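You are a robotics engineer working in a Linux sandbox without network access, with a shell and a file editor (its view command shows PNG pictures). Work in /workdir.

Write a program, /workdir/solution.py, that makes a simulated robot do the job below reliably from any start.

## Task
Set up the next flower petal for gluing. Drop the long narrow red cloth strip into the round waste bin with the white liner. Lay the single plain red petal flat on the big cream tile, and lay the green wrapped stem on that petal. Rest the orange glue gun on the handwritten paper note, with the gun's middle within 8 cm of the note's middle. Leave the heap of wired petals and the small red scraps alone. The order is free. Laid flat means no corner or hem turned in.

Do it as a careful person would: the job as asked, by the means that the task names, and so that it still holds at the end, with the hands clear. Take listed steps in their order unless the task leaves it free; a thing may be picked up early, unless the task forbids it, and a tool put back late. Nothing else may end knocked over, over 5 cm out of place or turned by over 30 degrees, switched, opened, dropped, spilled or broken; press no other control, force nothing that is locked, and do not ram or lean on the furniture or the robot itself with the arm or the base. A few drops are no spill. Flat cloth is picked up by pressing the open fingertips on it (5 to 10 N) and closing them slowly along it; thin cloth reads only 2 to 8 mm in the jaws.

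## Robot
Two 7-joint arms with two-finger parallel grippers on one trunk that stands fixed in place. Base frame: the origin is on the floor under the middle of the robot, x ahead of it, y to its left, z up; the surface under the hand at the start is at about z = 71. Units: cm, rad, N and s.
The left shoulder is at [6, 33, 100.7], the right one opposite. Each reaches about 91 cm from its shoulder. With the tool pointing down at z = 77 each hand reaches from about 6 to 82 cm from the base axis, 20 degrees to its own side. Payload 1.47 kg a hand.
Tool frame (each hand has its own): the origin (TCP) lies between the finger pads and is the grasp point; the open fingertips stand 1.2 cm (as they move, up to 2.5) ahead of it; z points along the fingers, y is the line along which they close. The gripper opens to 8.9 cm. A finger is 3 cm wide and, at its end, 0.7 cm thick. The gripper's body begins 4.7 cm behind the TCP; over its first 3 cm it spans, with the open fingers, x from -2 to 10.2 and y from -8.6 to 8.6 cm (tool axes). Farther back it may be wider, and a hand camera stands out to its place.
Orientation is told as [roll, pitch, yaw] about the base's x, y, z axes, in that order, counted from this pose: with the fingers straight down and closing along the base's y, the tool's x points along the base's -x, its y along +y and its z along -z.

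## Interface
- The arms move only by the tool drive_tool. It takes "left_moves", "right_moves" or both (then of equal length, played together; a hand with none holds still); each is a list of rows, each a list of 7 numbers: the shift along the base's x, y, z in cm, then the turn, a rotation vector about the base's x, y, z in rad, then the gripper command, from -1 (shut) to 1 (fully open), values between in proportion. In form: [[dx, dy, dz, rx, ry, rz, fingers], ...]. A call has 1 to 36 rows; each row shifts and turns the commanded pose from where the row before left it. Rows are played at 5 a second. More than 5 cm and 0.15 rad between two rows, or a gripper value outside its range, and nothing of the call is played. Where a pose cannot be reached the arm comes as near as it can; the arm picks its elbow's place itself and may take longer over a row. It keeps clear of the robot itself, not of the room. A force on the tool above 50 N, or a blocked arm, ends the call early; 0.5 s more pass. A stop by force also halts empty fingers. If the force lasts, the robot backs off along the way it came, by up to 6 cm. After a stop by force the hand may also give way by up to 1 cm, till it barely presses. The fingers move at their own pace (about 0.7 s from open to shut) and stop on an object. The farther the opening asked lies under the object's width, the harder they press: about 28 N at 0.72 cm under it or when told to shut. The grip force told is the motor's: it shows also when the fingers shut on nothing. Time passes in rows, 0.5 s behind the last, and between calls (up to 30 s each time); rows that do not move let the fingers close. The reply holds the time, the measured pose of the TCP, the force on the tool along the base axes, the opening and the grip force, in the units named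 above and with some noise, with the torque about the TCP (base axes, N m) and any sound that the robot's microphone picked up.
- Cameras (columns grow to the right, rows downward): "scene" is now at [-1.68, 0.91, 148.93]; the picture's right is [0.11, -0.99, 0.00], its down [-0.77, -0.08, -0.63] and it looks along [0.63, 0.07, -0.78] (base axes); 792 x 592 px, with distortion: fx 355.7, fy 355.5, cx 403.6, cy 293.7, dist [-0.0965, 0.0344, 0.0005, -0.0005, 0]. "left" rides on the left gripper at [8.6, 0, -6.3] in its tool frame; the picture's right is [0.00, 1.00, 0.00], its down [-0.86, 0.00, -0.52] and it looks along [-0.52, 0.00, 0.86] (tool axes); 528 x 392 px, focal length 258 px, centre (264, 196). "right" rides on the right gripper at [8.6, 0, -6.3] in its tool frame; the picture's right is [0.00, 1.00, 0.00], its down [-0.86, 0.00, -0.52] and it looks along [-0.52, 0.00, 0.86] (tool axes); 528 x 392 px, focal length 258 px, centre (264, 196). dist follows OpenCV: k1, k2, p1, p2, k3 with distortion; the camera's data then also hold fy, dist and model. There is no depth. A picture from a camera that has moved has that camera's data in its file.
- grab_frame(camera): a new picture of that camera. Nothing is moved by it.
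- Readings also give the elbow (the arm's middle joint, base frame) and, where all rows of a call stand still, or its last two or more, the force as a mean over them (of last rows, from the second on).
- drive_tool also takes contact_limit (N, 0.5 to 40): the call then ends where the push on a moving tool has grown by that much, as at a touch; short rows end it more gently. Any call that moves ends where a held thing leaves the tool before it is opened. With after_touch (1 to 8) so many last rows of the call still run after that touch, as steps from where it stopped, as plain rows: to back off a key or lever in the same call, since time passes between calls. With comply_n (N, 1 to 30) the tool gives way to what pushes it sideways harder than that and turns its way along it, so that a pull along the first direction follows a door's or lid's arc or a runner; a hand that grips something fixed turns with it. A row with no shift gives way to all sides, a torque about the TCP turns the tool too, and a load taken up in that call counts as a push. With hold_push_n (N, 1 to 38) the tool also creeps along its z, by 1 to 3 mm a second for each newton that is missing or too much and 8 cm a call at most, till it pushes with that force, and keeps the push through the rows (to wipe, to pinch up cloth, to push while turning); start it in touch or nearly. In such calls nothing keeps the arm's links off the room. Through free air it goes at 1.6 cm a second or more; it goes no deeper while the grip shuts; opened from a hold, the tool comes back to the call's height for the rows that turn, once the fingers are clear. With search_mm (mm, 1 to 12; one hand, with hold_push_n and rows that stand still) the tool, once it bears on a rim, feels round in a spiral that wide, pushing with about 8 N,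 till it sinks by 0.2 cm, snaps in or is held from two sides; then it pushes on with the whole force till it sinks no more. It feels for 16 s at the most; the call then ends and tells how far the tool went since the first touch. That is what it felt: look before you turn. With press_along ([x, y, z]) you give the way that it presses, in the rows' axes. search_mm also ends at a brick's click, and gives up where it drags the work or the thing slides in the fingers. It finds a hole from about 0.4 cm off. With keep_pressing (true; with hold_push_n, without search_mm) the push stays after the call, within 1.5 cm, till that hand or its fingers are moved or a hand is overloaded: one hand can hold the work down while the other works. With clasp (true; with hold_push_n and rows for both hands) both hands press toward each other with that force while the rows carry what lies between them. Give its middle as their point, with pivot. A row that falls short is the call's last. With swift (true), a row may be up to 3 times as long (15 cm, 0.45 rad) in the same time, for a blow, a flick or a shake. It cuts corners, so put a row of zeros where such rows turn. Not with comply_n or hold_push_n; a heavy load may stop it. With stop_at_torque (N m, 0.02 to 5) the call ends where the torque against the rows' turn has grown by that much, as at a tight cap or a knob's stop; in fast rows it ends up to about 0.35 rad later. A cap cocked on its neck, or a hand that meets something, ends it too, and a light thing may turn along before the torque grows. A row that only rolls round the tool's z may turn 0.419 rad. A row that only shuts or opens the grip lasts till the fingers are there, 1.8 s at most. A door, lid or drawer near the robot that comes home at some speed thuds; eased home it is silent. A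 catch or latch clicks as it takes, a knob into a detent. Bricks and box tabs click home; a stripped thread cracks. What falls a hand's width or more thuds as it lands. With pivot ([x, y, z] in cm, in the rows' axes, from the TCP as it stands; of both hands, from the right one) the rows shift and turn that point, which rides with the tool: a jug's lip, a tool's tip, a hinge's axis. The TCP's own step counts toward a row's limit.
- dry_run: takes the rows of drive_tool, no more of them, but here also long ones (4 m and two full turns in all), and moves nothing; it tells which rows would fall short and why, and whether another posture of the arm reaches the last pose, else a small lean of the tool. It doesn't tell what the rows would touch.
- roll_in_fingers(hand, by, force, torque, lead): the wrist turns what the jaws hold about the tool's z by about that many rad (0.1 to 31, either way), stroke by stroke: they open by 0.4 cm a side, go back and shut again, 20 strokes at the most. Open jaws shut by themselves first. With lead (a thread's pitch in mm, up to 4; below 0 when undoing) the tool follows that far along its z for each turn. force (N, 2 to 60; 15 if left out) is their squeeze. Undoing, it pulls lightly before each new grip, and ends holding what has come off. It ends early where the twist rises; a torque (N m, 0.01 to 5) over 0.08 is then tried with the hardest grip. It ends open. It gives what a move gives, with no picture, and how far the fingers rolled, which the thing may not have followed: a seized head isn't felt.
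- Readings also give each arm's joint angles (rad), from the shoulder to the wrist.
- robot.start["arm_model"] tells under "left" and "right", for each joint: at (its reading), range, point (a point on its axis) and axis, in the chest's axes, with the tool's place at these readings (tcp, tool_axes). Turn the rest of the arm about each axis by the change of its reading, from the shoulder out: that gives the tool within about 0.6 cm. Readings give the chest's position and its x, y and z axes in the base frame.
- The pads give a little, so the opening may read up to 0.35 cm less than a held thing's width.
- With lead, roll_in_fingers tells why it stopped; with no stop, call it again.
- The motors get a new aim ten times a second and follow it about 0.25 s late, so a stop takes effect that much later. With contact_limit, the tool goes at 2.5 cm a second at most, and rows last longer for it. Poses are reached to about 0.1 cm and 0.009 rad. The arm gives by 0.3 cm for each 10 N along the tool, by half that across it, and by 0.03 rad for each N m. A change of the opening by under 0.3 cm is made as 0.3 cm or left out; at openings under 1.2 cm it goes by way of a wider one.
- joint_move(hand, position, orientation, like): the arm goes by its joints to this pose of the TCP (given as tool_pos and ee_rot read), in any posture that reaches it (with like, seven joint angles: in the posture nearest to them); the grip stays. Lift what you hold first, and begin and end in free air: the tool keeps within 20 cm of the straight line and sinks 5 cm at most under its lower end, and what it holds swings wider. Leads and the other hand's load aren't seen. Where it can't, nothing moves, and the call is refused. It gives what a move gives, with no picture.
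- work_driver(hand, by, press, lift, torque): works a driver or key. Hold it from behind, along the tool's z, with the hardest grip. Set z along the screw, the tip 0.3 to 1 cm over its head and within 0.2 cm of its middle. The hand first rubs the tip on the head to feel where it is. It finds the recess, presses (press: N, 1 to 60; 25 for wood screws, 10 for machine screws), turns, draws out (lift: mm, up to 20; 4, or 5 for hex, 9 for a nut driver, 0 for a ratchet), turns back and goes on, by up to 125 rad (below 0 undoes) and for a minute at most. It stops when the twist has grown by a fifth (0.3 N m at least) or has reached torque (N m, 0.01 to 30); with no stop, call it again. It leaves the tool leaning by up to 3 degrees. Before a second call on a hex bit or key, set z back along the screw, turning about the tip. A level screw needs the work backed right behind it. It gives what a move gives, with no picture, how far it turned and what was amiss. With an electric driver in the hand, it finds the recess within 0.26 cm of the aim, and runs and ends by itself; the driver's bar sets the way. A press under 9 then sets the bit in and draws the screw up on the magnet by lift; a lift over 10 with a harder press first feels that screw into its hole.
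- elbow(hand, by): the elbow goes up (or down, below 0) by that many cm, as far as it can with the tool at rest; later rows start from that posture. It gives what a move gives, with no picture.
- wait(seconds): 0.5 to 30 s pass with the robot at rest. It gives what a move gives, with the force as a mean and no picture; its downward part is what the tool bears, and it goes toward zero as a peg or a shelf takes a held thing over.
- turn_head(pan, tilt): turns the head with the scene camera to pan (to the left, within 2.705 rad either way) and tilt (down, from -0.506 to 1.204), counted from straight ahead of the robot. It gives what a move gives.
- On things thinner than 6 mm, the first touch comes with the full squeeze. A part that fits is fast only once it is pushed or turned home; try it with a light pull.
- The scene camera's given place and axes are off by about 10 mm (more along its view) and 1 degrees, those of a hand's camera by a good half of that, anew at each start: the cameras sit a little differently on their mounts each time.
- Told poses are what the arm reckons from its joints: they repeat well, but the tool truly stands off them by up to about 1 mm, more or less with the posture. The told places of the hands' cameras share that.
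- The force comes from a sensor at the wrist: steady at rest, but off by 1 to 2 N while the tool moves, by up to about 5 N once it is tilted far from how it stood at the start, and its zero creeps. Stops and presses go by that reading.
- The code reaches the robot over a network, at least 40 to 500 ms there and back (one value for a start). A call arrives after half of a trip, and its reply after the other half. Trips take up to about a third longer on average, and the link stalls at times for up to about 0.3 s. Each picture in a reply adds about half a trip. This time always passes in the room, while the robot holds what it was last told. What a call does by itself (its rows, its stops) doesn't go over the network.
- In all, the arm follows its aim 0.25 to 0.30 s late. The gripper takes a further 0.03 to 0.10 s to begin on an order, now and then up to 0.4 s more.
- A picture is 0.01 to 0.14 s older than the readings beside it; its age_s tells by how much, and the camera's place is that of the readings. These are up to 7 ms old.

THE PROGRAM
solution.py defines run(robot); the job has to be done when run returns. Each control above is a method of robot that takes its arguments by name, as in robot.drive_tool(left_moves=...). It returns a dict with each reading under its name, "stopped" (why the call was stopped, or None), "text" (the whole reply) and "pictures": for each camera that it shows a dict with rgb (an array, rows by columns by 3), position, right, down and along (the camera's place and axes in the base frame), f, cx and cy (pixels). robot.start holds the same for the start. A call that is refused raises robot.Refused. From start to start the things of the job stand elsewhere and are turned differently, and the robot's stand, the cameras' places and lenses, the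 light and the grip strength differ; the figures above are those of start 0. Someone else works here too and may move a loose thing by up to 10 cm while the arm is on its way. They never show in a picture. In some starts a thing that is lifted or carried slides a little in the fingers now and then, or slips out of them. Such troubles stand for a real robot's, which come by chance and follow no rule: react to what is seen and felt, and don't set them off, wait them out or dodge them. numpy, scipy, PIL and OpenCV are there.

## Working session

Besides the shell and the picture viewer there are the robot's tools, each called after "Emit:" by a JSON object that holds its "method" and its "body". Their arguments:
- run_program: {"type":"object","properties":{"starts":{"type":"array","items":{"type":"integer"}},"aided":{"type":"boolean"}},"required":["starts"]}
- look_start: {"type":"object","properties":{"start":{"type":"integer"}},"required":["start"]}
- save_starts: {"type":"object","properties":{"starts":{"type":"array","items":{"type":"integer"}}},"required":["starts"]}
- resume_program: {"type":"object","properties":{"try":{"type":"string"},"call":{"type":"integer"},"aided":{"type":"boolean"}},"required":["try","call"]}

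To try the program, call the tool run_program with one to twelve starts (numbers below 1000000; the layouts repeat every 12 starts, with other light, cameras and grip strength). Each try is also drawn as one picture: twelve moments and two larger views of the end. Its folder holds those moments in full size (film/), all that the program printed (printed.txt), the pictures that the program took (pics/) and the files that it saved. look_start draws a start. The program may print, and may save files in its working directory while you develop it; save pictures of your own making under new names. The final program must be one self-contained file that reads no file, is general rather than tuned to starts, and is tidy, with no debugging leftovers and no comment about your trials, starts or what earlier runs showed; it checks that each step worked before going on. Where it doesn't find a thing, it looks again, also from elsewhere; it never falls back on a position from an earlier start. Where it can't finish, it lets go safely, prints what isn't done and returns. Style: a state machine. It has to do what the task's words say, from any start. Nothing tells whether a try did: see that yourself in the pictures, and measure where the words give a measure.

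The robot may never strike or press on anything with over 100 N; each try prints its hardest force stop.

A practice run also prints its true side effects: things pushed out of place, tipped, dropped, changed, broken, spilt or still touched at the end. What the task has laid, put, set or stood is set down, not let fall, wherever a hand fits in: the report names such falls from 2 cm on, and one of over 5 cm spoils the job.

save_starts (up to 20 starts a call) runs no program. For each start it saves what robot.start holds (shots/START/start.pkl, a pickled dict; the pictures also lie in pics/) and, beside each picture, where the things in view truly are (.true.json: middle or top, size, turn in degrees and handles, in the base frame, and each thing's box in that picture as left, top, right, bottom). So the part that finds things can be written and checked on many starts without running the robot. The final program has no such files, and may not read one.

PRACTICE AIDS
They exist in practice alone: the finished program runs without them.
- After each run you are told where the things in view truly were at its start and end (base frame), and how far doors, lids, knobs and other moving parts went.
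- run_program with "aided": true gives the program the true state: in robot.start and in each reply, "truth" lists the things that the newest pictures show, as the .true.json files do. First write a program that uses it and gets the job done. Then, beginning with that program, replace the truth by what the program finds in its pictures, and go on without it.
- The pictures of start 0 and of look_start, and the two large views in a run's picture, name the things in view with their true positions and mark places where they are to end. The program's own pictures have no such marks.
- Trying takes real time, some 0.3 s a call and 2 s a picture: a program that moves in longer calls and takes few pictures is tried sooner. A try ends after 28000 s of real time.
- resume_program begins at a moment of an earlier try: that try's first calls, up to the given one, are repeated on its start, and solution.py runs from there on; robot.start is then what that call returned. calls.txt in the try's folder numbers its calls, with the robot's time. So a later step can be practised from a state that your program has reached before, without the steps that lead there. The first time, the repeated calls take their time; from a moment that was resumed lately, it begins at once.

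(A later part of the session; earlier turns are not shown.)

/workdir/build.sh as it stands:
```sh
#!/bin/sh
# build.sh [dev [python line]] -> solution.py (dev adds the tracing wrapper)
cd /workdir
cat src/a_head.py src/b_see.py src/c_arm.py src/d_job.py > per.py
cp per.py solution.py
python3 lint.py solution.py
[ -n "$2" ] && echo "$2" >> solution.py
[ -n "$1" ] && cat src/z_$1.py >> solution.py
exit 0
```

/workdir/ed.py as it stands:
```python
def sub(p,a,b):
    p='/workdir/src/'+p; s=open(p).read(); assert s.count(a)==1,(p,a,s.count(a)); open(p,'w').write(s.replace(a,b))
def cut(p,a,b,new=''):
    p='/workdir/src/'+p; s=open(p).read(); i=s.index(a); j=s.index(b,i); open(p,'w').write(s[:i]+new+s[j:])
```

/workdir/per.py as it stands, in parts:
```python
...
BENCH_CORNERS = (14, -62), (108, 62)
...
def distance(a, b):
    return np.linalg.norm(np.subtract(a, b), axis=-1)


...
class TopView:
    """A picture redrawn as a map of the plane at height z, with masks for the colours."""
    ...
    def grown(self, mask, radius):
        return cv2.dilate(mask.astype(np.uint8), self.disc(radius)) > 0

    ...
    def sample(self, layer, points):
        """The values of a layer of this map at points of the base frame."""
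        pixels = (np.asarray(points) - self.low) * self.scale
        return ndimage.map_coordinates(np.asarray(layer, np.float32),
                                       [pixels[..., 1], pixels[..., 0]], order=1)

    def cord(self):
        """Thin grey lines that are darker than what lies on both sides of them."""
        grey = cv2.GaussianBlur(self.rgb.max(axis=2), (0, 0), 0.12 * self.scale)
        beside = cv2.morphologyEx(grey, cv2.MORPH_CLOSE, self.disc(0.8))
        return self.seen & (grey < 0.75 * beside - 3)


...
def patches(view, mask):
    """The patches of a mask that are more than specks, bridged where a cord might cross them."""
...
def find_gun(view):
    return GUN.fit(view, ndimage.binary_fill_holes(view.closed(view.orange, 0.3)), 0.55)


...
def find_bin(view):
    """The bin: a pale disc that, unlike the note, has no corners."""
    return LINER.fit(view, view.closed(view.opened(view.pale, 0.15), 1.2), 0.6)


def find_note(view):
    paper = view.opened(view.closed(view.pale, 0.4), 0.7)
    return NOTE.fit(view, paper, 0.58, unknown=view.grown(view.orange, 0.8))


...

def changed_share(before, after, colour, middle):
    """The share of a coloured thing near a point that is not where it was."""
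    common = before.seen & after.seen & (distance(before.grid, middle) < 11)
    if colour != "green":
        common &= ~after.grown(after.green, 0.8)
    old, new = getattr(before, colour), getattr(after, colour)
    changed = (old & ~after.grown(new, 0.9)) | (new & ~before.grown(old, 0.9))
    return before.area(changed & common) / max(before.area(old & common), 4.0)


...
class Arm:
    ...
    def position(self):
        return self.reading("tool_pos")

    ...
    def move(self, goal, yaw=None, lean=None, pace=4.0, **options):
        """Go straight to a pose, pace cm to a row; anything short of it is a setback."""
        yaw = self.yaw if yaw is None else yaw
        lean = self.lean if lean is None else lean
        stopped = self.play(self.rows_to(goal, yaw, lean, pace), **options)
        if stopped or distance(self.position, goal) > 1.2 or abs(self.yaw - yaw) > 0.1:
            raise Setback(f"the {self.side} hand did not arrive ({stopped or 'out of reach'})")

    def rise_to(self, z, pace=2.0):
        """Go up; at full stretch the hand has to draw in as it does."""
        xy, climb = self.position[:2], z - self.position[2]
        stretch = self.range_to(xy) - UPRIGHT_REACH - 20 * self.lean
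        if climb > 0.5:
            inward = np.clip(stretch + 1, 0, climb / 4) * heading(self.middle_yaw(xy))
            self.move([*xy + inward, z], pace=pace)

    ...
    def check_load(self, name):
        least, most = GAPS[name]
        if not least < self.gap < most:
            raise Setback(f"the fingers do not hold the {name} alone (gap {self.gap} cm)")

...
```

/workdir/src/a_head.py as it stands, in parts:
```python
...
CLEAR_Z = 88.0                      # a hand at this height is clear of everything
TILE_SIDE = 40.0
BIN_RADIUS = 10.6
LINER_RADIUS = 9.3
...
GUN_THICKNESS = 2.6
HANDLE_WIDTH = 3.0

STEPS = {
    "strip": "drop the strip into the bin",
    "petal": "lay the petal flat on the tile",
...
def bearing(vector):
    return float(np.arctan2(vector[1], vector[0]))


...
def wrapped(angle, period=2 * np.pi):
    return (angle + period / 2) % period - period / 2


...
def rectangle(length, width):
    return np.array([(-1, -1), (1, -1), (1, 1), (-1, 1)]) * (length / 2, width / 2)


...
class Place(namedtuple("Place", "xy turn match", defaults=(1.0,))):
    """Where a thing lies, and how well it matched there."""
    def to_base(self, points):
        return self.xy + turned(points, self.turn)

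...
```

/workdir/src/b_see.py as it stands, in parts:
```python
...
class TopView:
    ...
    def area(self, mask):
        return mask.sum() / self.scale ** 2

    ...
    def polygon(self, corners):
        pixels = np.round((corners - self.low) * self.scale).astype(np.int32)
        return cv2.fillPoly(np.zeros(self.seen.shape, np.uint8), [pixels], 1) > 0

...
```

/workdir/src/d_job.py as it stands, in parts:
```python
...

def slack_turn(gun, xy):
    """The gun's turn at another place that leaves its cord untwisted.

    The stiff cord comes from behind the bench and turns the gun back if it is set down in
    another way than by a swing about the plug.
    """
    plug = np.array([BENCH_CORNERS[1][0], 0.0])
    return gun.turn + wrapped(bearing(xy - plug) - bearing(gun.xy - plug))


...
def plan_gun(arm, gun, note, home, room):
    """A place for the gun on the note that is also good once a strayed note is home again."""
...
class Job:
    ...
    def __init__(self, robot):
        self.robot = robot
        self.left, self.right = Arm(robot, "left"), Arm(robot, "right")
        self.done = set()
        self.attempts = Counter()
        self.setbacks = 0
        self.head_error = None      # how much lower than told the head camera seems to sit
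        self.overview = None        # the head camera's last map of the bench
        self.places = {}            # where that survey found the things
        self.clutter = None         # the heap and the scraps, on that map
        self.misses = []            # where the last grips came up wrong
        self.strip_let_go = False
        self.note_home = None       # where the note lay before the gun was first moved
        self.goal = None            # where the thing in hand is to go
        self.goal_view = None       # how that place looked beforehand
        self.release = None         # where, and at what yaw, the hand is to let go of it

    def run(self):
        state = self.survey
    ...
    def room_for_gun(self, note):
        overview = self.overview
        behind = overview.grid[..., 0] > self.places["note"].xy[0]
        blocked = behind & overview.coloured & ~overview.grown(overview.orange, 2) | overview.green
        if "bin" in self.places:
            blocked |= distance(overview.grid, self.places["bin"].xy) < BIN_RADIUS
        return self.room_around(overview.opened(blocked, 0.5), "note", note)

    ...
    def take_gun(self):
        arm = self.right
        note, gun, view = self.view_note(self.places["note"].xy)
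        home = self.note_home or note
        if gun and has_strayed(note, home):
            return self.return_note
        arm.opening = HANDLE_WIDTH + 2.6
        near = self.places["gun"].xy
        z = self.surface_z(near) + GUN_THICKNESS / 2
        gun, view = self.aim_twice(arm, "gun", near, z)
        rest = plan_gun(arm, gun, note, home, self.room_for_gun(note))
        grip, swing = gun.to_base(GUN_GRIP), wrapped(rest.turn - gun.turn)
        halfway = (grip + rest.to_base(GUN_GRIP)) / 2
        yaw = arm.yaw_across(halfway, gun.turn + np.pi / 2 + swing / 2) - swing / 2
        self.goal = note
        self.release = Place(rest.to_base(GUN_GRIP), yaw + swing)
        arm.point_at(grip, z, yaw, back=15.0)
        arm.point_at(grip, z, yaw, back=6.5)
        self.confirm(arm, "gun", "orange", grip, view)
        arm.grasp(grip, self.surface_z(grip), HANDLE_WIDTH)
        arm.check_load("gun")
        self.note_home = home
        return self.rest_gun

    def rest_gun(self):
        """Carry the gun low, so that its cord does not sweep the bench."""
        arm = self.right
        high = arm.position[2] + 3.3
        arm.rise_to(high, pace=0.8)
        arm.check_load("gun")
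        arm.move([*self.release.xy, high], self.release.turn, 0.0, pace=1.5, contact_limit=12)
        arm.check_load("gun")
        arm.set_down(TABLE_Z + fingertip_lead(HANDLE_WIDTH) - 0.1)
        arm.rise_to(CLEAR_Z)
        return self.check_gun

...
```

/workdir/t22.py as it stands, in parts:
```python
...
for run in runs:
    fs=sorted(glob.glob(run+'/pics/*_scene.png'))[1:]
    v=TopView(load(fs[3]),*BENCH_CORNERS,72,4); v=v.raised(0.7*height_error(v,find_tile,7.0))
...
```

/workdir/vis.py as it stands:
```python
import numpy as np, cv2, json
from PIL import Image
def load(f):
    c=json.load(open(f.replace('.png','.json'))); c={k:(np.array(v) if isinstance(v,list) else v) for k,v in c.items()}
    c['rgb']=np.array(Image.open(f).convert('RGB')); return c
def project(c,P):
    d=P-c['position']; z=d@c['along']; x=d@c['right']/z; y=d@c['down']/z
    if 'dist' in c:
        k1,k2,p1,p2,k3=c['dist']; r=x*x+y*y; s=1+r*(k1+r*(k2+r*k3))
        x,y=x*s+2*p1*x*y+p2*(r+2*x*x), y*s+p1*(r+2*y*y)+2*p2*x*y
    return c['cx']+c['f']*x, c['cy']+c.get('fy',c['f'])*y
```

View /workdir/tmp/m.png

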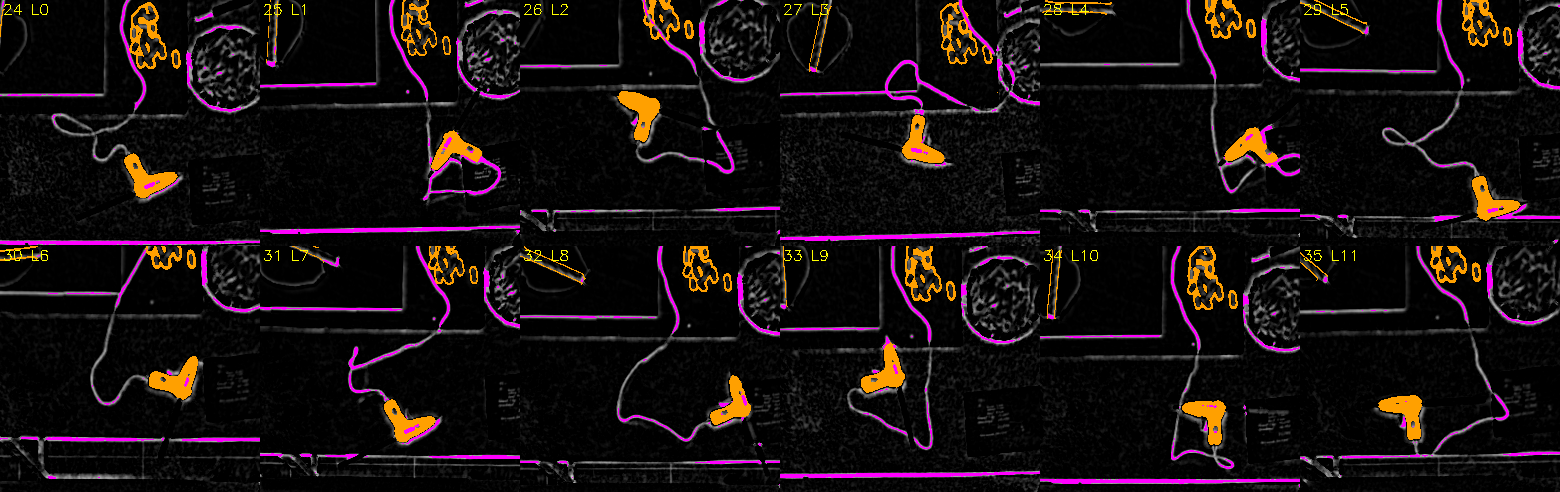

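```bash
cd /workdir && python3 - <<'E'
from ed import sub
sub('b_see.py','''    def cord(self):''','''    def cord(self, brightest=0.75):''')
sub('b_see.py','''grey < 0.75 * beside - 3''','''grey + 3 < brightest * beside''')
sub('b_see.py','''def changed_share(''','''def cord_across(view, start, end):
    """Whether the cord, which is faint on the dark table, crosses a stretch of the bench."""
    lines = view.cord(0.9) & ~view.grown(view.orange, 1.8)
    way = np.linspace(start, end, 200)
    return any(patch.length > 8 and view.sample(patch.mask, way).max() > 0.5
               for patch in patches(view, lines))


def changed_share(''')
E
./build.sh; cat > t23.py <<'E'
import sys,glob,time,json,pickle
from per import *
from vis import load
from collections import defaultdict
res=defaultdict(list)
for run in sorted(glob.glob('runs/0[012]*_start*')):
    fs=sorted(glob.glob(run+'/pics/*_scene.png'))[1:2]
    if not fs or int(fs[0].split('/')[-1][:3])>8: continue
    c=load(fs[0])
    if abs(c['along'][1])>0.08: continue
    v=TopView(c,*BENCH_CORNERS,72,4)
    g=find_gun(v); n=find_note(v)
    if not g or not n: continue
    d=distance(g.xy,n.xy); e=n.xy+8*(g.xy-n.xy)/d; t=time.time()
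    way=np.linspace(g.xy,e,200)
    r=''.join(str(int(any(p.length>8 and v.sample(p.mask,way).max()>.5 for p in patches(v,v.cord(b)&~v.grown(v.orange,1.8))))) for b in (.84,.87,.9,.93))
    res[int(run.split('start')[1])%12].append(r); res[100+int(run.split('start')[1])%12]=(round(d),round(np.degrees(g.turn)),round((time.time()-t)/4,2))
for k in range(12): print(k,res[100+k],' '.join(res[k]))
E
python3 t23.py
```

```text
unused local contour in __init__
unused globals ['cord_across']
unused methods []
long lines []
0 (20, -65, 0.06) 0000 0000 0000 0000 0000 0000
1 (13, 151, 0.06) 0000 0000 0000 0000
2 (31, 72, 0.08) 0000 0000 0000 0000 0000 0000 0000
3 (31, -107, 0.08) 0000 0000 0000 0000 0000 0000
4 (14, 132, 0.06) 0011 0001 0001
5 (17, -76, 0.06) 0000 0000
6 (19, -18, 0.08) 0000 0000 0000 0000 0000 0000 0000 0000
7 (29, -63, 0.09) 0000 0000 0000 0000 0000 0000
8 (16, 21, 0.09) 0000 0000 0000 0000
9 (35, 16, 0.04) 1111 1111 1111 1111 1111 1111 0111 1111 1111 1111
10 (22, 90, 0.06) 0000 0000
11 (35, 94, 0.05) 1111 0000 1111 0001
```

```bash
cd /workdir && python3 - <<'E'
from ed import sub, cut
sub('b_see.py','''    """Whether the cord, which is faint on the dark table, crosses a stretch of the bench."""
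    lines = view.cord(0.9) & ~view.grown(view.orange, 1.8)
    way = np.linspace(start, end, 200)
    return any(patch.length > 8 and view.sample(patch.mask, way).max() > 0.5
               for patch in patches(view, lines))
''','''    """Whether the cord, which is faint on the dark table, lies in the lane between two points."""
    lines = view.cord() | view.cord(0.89) & ~view.grown(view.pale, 0.5)
    lane = Place((start + end) / 2, bearing(end - start))
    lane = view.polygon(lane.to_base(rectangle(distance(start, end) - 4, 9)))
    return any(patch.length > 8 and view.area(patch.mask & lane) > 1
               for patch in patches(view, lines & ~view.grown(view.orange, 1.8)))
''')
sub('d_job.py','''def slack_turn(gun, xy):''','''def slack_turn(gun, xy):''')
sub('d_job.py','''    plug = np.array([BENCH_CORNERS[1][0], 0.0])
    return gun.turn + wrapped(bearing(xy - plug) - bearing(gun.xy - plug))
''','''    return gun.turn + wrapped(bearing(xy - PLUG) - bearing(gun.xy - PLUG))


def unwound(gun, note):
    """The gun turned so that a cord that curls round it toward the note will not lie under it."""
    twist = wrapped(bearing(gun.xy - PLUG) - (gun.turn + np.pi / 2))
    curls = abs(twist) < 1.9 and twist * (gun.xy[1] - note.xy[1]) > 0
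    return gun._replace(turn=gun.turn + twist) if curls else gun
''')
sub('a_head.py','''TILE_SIDE = 40.0
''','''PLUG = (108.0, 0.0)                 # roughly: the gun's cord comes from behind the bench
TILE_SIDE = 40.0
''')
sub('a_head.py','''HANDLE_WIDTH = 3.0
''','''HANDLE_WIDTH = 3.0
LOW_CARRY = [(0.0, 3.3), (1.0, 3.3)]            # shares of the way, and heights there
ARCHED_CARRY = [(0.0, 20.0), (0.33, 20.0), (0.6, 17.0), (0.8, 11.0), (1.0, 4.5)]
''')
sub('d_job.py','''        self.release = None         # where, and at what yaw, the hand is to let go of it
''','''        self.release = None         # where, and at what yaw, the hand is to let go of it
        self.carry = LOW_CARRY      # how the gun is to get there
''')
sub('d_job.py','''        rest = plan_gun(arm, gun, note, home, self.room_for_gun(note))
''','''        arched = (distance(gun.xy, note.xy) > 24
                  and cord_across(self.overview, near, self.places["note"].xy))
        self.carry = ARCHED_CARRY if arched else LOW_CARRY
        rest = plan_gun(arm, unwound(gun, note) if arched else gun, note, home,
                        self.room_for_gun(note))
''')
sub('d_job.py','''        """Carry the gun low, so that its cord does not sweep the bench."""
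        arm = self.right
        high = arm.position[2] + 3.3
        arm.rise_to(high, pace=0.8)
        arm.check_load("gun")
        arm.move([*self.release.xy, high], self.release.turn, 0.0, pace=1.5, contact_limit=12)
        arm.check_load("gun")
''','''        """Carry the gun low, or its cord sweeps the scraps.

        Where a bight of the cord would push the note, the gun is first lifted and turned
        until the bight is past it.
        """
        arm = self.right
        start, yaw = arm.position, arm.yaw
        for share, height in self.carry:
            xy = start[:2] + share * (self.release.xy - start[:2])
            arm.move([*xy, start[2] + height], yaw + min(2 * share, 1) * (self.release.turn - yaw),
                     0.0, pace=1.5 if share else 0.8, contact_limit=12)
            arm.check_load("gun")
''')
E
python3 - <<'E'
import re
s=open('/workdir/t23.py').read()
s=s.replace("r=''.join(str(int(any(p.length>8 and v.sample(p.mask,way).max()>.5 for p in patches(v,v.cord(b)&~v.grown(v.orange,1.8))))) for b in (.84,.87,.9,.93))","r=str(int(cord_across(v,g.xy,n.xy)))")
open('/workdir/t23.py','w').write(s)
E
./build.sh; python3 t23.py; ./build.sh dev '_SKIP=("strip","petal","stem")'
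```

```text
unused local contour in __init__
unused globals []
unused methods []
long lines []
0 (20, -65, 0.02) 0 0 0 0 0 0
1 (13, 151, 0.01) 1 1 1 1
2 (31, 72, 0.01) 1 1 1 1 1 1 1
3 (31, -107, 0.02) 0 0 0 0 0 0
4 (14, 132, 0.02) 0 0 0
5 (17, -76, 0.02) 0 0
6 (19, -18, 0.02) 0 0 0 0 0 0 0 0
7 (29, -63, 0.03) 0 0 0 0 0 0
8 (16, 21, 0.03) 0 0 0 0
9 (35, 16, 0.01) 1 1 1 1 1 1 1 1 1 1
10 (22, 90, 0.02) 0 0
11 (35, 94, 0.01) 1 1 1 1
unused local contour in __init__
unused globals []
unused methods []
long lines []
```

Emit:
{"method": "run_program", "body": {"starts": [2,9,11], "aided": true}}

```text
start 2: the program ran to its end; ended at 96 s after 36 calls; force stops 0; side effects: none; picture: runs/032_start2/film.png
truly, at the start (base frame, cm): cloth strip middle [74.1, 18.2, 72.9], its own corners [[82.2, 21.2, 72.9], [65.6, 16.8, 72.8], [66.0, 15.4, 72.7], [82.6, 19.7, 72.8]], 100% lying open; waste bin middle [66.2, -24.2, 61.8], turned -90.0 degrees; plain petal middle [35.9, 35.0, 71.2], its own corners [[29.2, 39.7, 71.0], [26.7, 32.0, 71.0], [40.8, 28.3, 71.0], [43.0, 39.8, 71.0]], 100% lying open; work tile top [78.8, 27.0, 72.7], turned -90.0 degrees; wrapped flower stem middle [35.0, 19.0, 72.0], turned 0.0 degrees; hot glue gun middle [45.5, 4.6, 72.3], turned 71.0 degrees; handwritten note middle [36.0, -25.0, 71.0], its own corners [[27.5, -15.5, 71.0], [29.5, -34.5, 71.0], [44.7, -35.6, 71.0], [42.7, -14.5, 71.0]], 100% lying open; glue gun switch middle [43.0, 0.9, 73.7], turned to 12.0 degrees (shut -12.0, open 12.0); glue stick in the gun middle [45.0, -10.1, 72.3], slid to 0.0 (shut 0.0, open 9.0); glue gun trigger middle [46.2, 3.0, 72.3], turned to -0.0 degrees (shut 0.0, open 22.0); glue gun cord middle [61.0, -6.2, 72.8];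 cloth offcut middle [67.2, -4.2, 72.1], its own corners [[66.1, -5.8, 72.0], [68.4, -4.2, 72.1], [68.3, -2.7, 72.0], [66.0, -4.3, 72.0]], 100% lying open; cloth offcut middle [67.5, -2.1, 72.1], its own corners [[66.0, -2.9, 72.0], [68.8, -2.5, 72.1], [68.9, -1.2, 72.0], [66.1, -1.7, 72.0]], 100% lying open; cloth offcut middle [67.9, -10.9, 72.1], its own corners [[66.1, -11.7, 72.0], [69.6, -11.2, 72.0], [69.7, -10.1, 72.0], [66.2, -10.5, 72.0]], 100% lying open; cloth offcut middle [69.3, -5.1, 72.1], its own corners [[68.1, -5.4, 72.1], [70.6, -6.5, 72.2], [70.5, -4.9, 72.2], [68.0, -3.7, 72.0]], 100% lying open; cloth offcut middle [69.3, -7.4, 72.1], its own corners [[68.6, -8.3, 72.0], [70.9, -7.5, 72.1], [70.0, -6.5, 72.1], [67.8, -7.4, 72.0]], 100% lying open
truly, at the end (base frame, cm): cloth strip middle [74.1, 18.2, 72.9], its own corners [[82.2, 21.2, 72.9], [65.6, 16.8, 72.8], [66.0, 15.4, 72.7], [82.6, 19.7, 72.8]], 100% lying open; waste bin middle [66.2, -24.2, 61.8], turned -90.0 degrees; plain petal middle [35.9, 35.0, 71.2], its own corners [[29.2, 39.7, 71.0], [26.7, 32.0, 71.0], [40.8, 28.3, 71.0], [43.0, 39.8, 71.0]], 100% lying open; work tile top [78.8, 27.0, 72.7], turned -90.0 degrees; wrapped flower stem middle [35.0, 19.0, 72.0], turned 0.0 degrees; hot glue gun middle [36.5, -22.9, 72.3], turned 105.0 degrees; handwritten note middle [35.6, -23.9, 71.0], its own corners [[27.1, -14.3, 71.0], [29.0, -33.3, 71.0], [44.3, -34.5, 71.0], [42.3, -13.4, 71.0]], 100% lying open; glue stick in the gun middle [44.3, -35.3, 72.4], slid to 0.0 (shut 0.0, open 9.0); glue gun switch middle [36.4, -27.3, 73.7], turned to 12.0 degrees (shut -12.0, open 12.0); glue gun trigger middle [38.0, -23.8, 72.4], turned to -0.0 degrees (shut 0.0, open 22.0);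 stem wire middle [64.0, 50.6, 72.1], turned -7.0 degrees; stem wire middle [65.3, 48.2, 72.1], turned -4.0 degrees; stem wire middle [63.9, 50.9, 72.1], turned -7.0 degrees; stem wire middle [65.0, 49.1, 72.1], turned -5.0 degrees; stem wire middle [65.3, 48.8, 72.1], turned -5.0 degrees; stem wire middle [64.2, 51.2, 72.1], turned -7.0 degrees
truly, parts that move: glue gun switch turns from -12 (shut) to 12 (open) degrees: 12 at the start, 12 to 12 on the way, 12 at the end; glue stick in the gun slides from 0 (shut) to 90 (open) mm: 0 at the start, 0 to 0 on the way, 0 at the end; glue gun trigger turns from 0 (shut) to 22 (open) degrees: -0 at the start, -0 to -0 on the way, -0 at the end
NOT DONE: drop the strip into the bin
NOT DONE: lay the petal flat on the tile
NOT DONE: lay the stem on the petal
Done: rest the glue gun on the note

start 9: the program ran to its end; ended at 99 s after 36 calls; force stops 0; side effects: none; picture: runs/032_start9/film.png
truly, at the start (base frame, cm): cloth strip middle [69.1, 18.2, 72.9], its own corners [[77.2, 21.2, 72.9], [60.6, 16.8, 72.8], [61.0, 15.4, 72.7], [77.6, 19.7, 72.8]], 100% lying open; waste bin middle [61.2, -24.2, 61.8], turned -90.0 degrees; plain petal middle [30.9, 35.0, 71.2], its own corners [[24.2, 39.7, 71.0], [21.7, 32.0, 71.0], [35.8, 28.3, 71.0], [38.0, 39.8, 71.0]], 100% lying open; work tile top [73.8, 27.0, 72.7], turned -90.0 degrees; wrapped flower stem middle [23.4, 13.8, 72.0], turned 76.0 degrees; hot glue gun middle [44.7, 8.1, 72.4], turned 13.0 degrees; handwritten note middle [31.0, -25.0, 71.0], its own corners [[22.5, -15.5, 71.0], [24.4, -34.5, 71.0], [39.7, -35.6, 71.0], [37.7, -14.5, 71.0]], 100% lying open; stem wire middle [60.3, 48.2, 72.1], turned -4.0 degrees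; stem wire middle [61.1, 47.9, 72.1], turned -4.0 degrees; stem wire middle [60.3, 48.8, 72.1], turned -5.0 degrees; stem wire middle [60.0, 49.1, 72.1], turned -5.0 degrees; stem wire middle [61.1, 48.5, 72.1], turned -4.0 degrees; stem wire middle [60.6, 49.4, 72.1], turned -6.0 degrees; stem wire middle [60.6, 49.7, 72.1], turned -6.0 degrees; stem wire middle [60.0, 50.0, 72.1], turned -6.0 degrees; stem wire middle [59.0, 50.6, 72.1], turned -7.0 degrees
truly, at the end (base frame, cm): cloth strip middle [69.1, 18.2, 72.9], its own corners [[77.2, 21.2, 72.9], [60.6, 16.8, 72.8], [61.0, 15.4, 72.7], [77.6, 19.7, 72.8]], 100% lying open; waste bin middle [61.2, -24.2, 61.8], turned -90.0 degrees; plain petal middle [30.9, 35.0, 71.2], its own corners [[24.2, 39.7, 71.0], [21.7, 32.0, 71.0], [35.8, 28.3, 71.0], [38.0, 39.8, 71.0]], 100% lying open; work tile top [73.8, 27.0, 72.7], turned -90.0 degrees; wrapped flower stem middle [23.4, 13.8, 72.0], turned 76.0 degrees; hot glue gun middle [31.8, -23.8, 72.3], turned 107.0 degrees; handwritten note middle [31.0, -25.0, 71.0], its own corners [[22.5, -15.5, 71.0], [24.5, -34.5, 71.0], [39.8, -35.5, 71.0], [37.7, -14.5, 71.0]], 100% lying open; glue stick in the gun middle [40.0, -35.9, 72.4], slid to 0.0 (shut 0.0, open 9.0); glue gun switch middle [31.9, -28.3, 73.7], turned to 12.0 degrees (shut -12.0, open 12.0); glue gun trigger middle [33.3, -24.7, 72.4], turned to -0.0 degrees (shut 0.0, open 22.0); stem wire middle [60.3, 48.2, 72.1], turned -4.0 degrees; stem wire middle [60.0, 49.1, 72.1], turned -5.0 degrees; stem wire middle [60.3, 48.8, 72.1], turned -5.0 degrees; stem wire middle [59.0, 50.6, 72.1], turned -7.0 degrees; stem wire middle [58.9, 50.9, 72.1], turned -7.0 degrees; stem wire middle [61.1,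 47.9, 72.1], turned -4.0 degrees
truly, parts that move: glue gun switch turns from -12 (shut) to 12 (open) degrees: 12 at the start, 12 to 12 on the way, 12 at the end; glue gun trigger turns from 0 (shut) to 22 (open) degrees: -0 at the start, -0 to -0 on the way, -0 at the end; glue stick in the gun slides from 0 (shut) to 90 (open) mm: -0 at the start, -0 to -0 on the way, 0 at the end
NOT DONE: drop the strip into the bin
NOT DONE: lay the petal flat on the tile
NOT DONE: lay the stem on the petal
Done: rest the glue gun on the note

start 11: the program ran to its end; ended at 97 s after 36 calls; force stops 0; side effects: none; picture: runs/032_start11/film.png
truly, at the start (base frame, cm): cloth strip middle [74.1, 18.2, 72.9], its own corners [[82.2, 21.2, 72.9], [65.6, 16.8, 72.8], [66.0, 15.4, 72.7], [82.6, 19.7, 72.8]], 100% lying open; waste bin middle [66.2, -24.2, 61.8], turned -90.0 degrees; plain petal middle [35.9, 35.0, 71.2], its own corners [[29.2, 39.7, 71.0], [26.7, 32.0, 71.0], [40.8, 28.3, 71.0], [43.0, 39.8, 71.0]], 100% lying open; work tile top [78.8, 27.0, 72.7], turned -90.0 degrees; wrapped flower stem middle [35.4, 21.7, 72.0], turned 18.0 degrees; hot glue gun middle [30.5, 9.6, 72.3], turned 92.0 degrees; handwritten note middle [36.0, -25.0, 71.0], its own corners [[27.4, -15.4, 71.0], [29.4, -34.5, 71.0], [44.7, -35.5, 71.0], [42.7, -14.5, 71.0]], 100% lying open; glue stick in the gun middle [35.5, -4.2, 72.3], slid to 0.0 (shut 0.0, open 9.0); glue gun cord middle [58.8, -3.4, 72.7]; glue gun switch middle [29.5, 5.3, 73.7], turned to 12.0 degrees (shut -12.0, open 12.0); glue gun trigger middle [31.8, 8.4, 72.3], turned to -0.0 degrees (shut 0.0, open 22.0); cloth offcut middle [67.2, -4.2, 72.1], its own corners [[66.1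, -5.8, 72.0], [68.4, -4.2, 72.1], [68.3, -2.7, 72.0], [66.0, -4.3, 72.0]], 100% lying open; cloth offcut middle [67.9, -10.9, 72.1], its own corners [[66.1, -11.7, 72.0], [69.6, -11.2, 72.0], [69.7, -10.1, 72.0], [66.2, -10.5, 72.0]], 100% lying open; cloth offcut middle [67.5, -2.1, 72.1], its own corners [[66.0, -2.9, 72.0], [68.8, -2.5, 72.1], [68.9, -1.2, 72.0], [66.1, -1.7, 72.0]], 100% lying open; cloth offcut middle [69.3, -7.4, 72.1], its own corners [[68.6, -8.3, 72.0], [70.9, -7.5, 72.1], [70.0, -6.5, 72.1], [67.8, -7.4, 72.0]], 100% lying open; cloth offcut middle [69.3, -5.1, 72.1], its own corners [[68.1, -5.4, 72.1], [70.6, -6.5, 72.2], [70.5, -4.9, 72.2], [68.0, -3.7, 72.0]], 100% lying open
truly, at the end (base frame, cm): cloth strip middle [74.1, 18.2, 72.9], its own corners [[82.2, 21.2, 72.9], [65.6, 16.8, 72.8], [66.0, 15.4, 72.7], [82.6, 19.7, 72.8]], 100% lying open; waste bin middle [66.2, -24.2, 61.8], turned -90.0 degrees; plain petal middle [35.9, 35.0, 71.2], its own corners [[29.2, 39.7, 71.0], [26.7, 32.0, 71.0], [40.8, 28.3, 71.0], [43.0, 39.8, 71.0]], 100% lying open; work tile top [78.8, 27.0, 72.7], turned -90.0 degrees; wrapped flower stem middle [35.4, 21.7, 72.0], turned 18.0 degrees; hot glue gun middle [35.0, -22.9, 72.3], turned 114.0 degrees; handwritten note middle [36.0, -24.5, 71.0], its own corners [[27.2, -15.1, 71.0], [29.7, -34.1, 71.0], [45.0, -34.8, 71.0], [42.4, -13.8, 71.0]], 100% lying open; glue stick in the gun middle [44.8, -33.8, 72.4], slid to 0.0 (shut 0.0, open 9.0); glue gun switch middle [35.7, -27.3, 73.7], turned to 12.0 degrees (shut -12.0, open 12.0); glue gun trigger middle [36.6, -23.6, 72.4], turned to -0.0 degrees (shut 0.0, open 22.0); stem wire middle [64.0, 50.6, 72.1], turned -7.0 degrees; stem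 wire middle [65.3, 48.2, 72.1], turned -4.0 degrees; stem wire middle [63.9, 50.9, 72.1], turned -7.0 degrees; stem wire middle [65.0, 49.1, 72.1], turned -5.0 degrees; stem wire middle [65.3, 48.8, 72.1], turned -5.0 degrees; stem wire middle [64.2, 51.2, 72.1], turned -7.0 degrees
truly, parts that move: glue stick in the gun slides from 0 (shut) to 90 (open) mm: 0 at the start, 0 to 0 on the way, 0 at the end; glue gun switch turns from -12 (shut) to 12 (open) degrees: 12 at the start, 12 to 12 on the way, 12 at the end; glue gun trigger turns from 0 (shut) to 22 (open) degrees: -0 at the start, -0 to -0 on the way, -0 at the end
NOT DONE: drop the strip into the bin
NOT DONE: lay the petal flat on the tile
NOT DONE: lay the stem on the petal
Done: rest the glue gun on the note
```

```bash
cd /workdir; cat > scr.py <<'E'
import sys,glob
from per import *
from vis import load
from PIL import Image
# scraps + gun before/after for runs
cols=[]
for run in sorted(sum([glob.glob('runs/'+g) for g in sys.argv[1:]],[])):
    fs=sorted(glob.glob(run+'/pics/*_scene.png'))[1:]; fs=[f for f in fs if abs(load(f)['along'][1])<0.08]; col=[]
    b=find_bin(TopView(load(fs[0]),*BENCH_CORNERS,72,4)).xy
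    for f in (fs[0],fs[-1]):
        v=TopView(load(f),b+(-10,6),b+(20,32),72,9); a=np.ascontiguousarray(np.clip(v.rgb,0,255).astype('u1').transpose(1,0,2)[::-1,::-1][:268,:232]); cv2.putText(a,run[5:],(2,14),0,.5,(0,0,255)); col.append(a)
    cols.append(np.vstack(col))
Image.fromarray(np.hstack(cols)).save('tmp/m.png')
E
python3 scr.py '032*' 023_start26 027_start35
```

```text
(no output)
```

View /workdir/tmp/m.png

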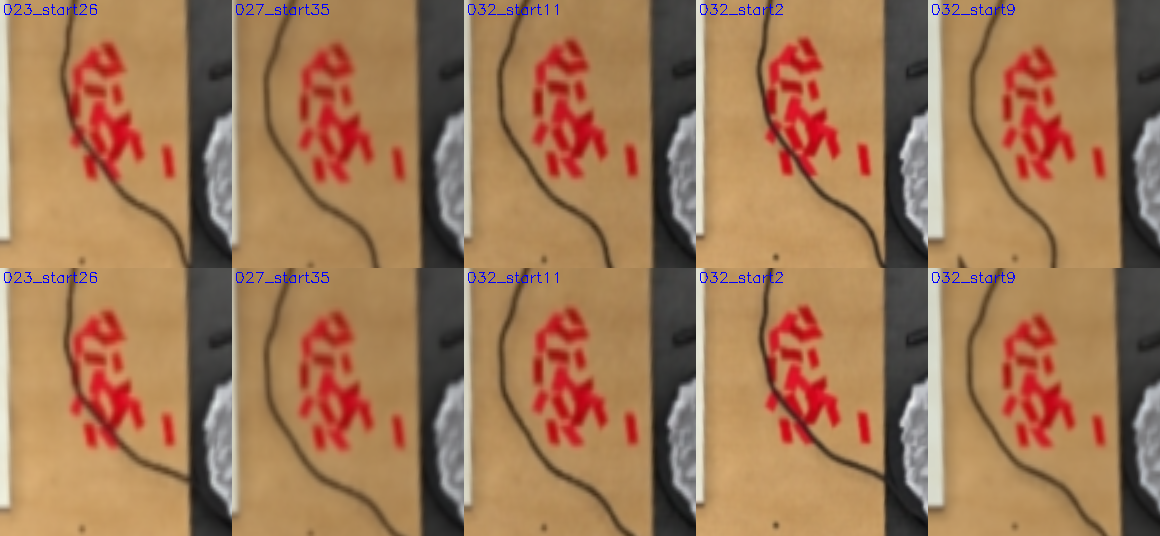

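```bash
cd /workdir && python3 scr.py 023_start2[45789] 027_start3[0124] && python3 -c "
from PIL import Image
i=Image.open('tmp/m.png'); i.resize((i.width*3//4,i.height*3//4)).save('tmp/m.png')"
```

```text
(no output)
```

View /workdir/tmp/m.png

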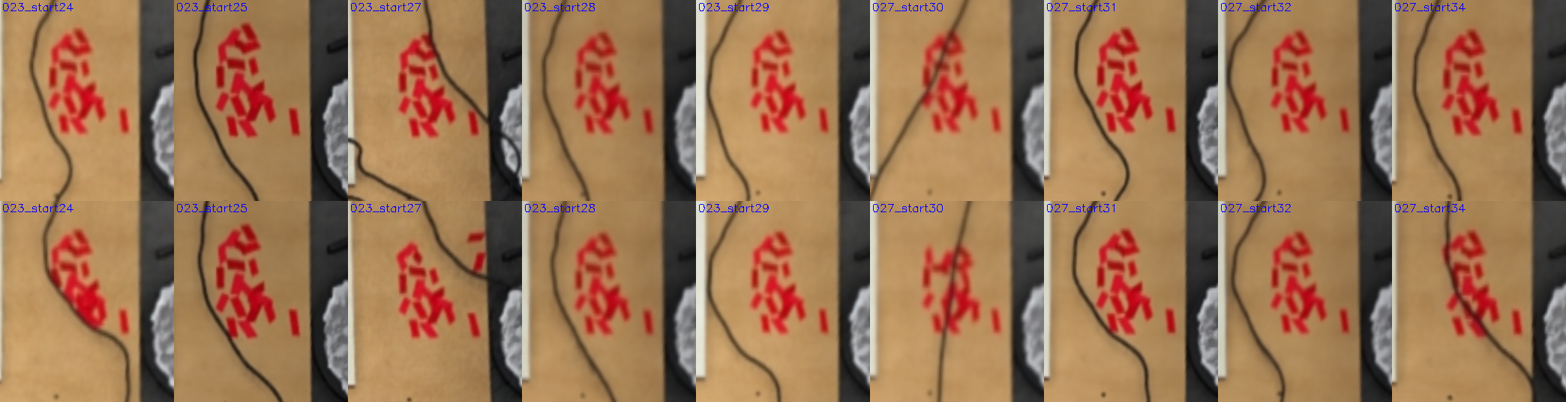

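```bash
cd /workdir; cat >> src/z_dev.py <<'E'
if globals().get("_ARCH"):
    LOW_CARRY = [(s, max(3.3, h * _ARCH)) for s, h in ARCHED_CARRY]
E
./build.sh dev '_SKIP=("strip","petal","stem"); _ARCH=1' >/dev/null
```

```text
(no output)
```

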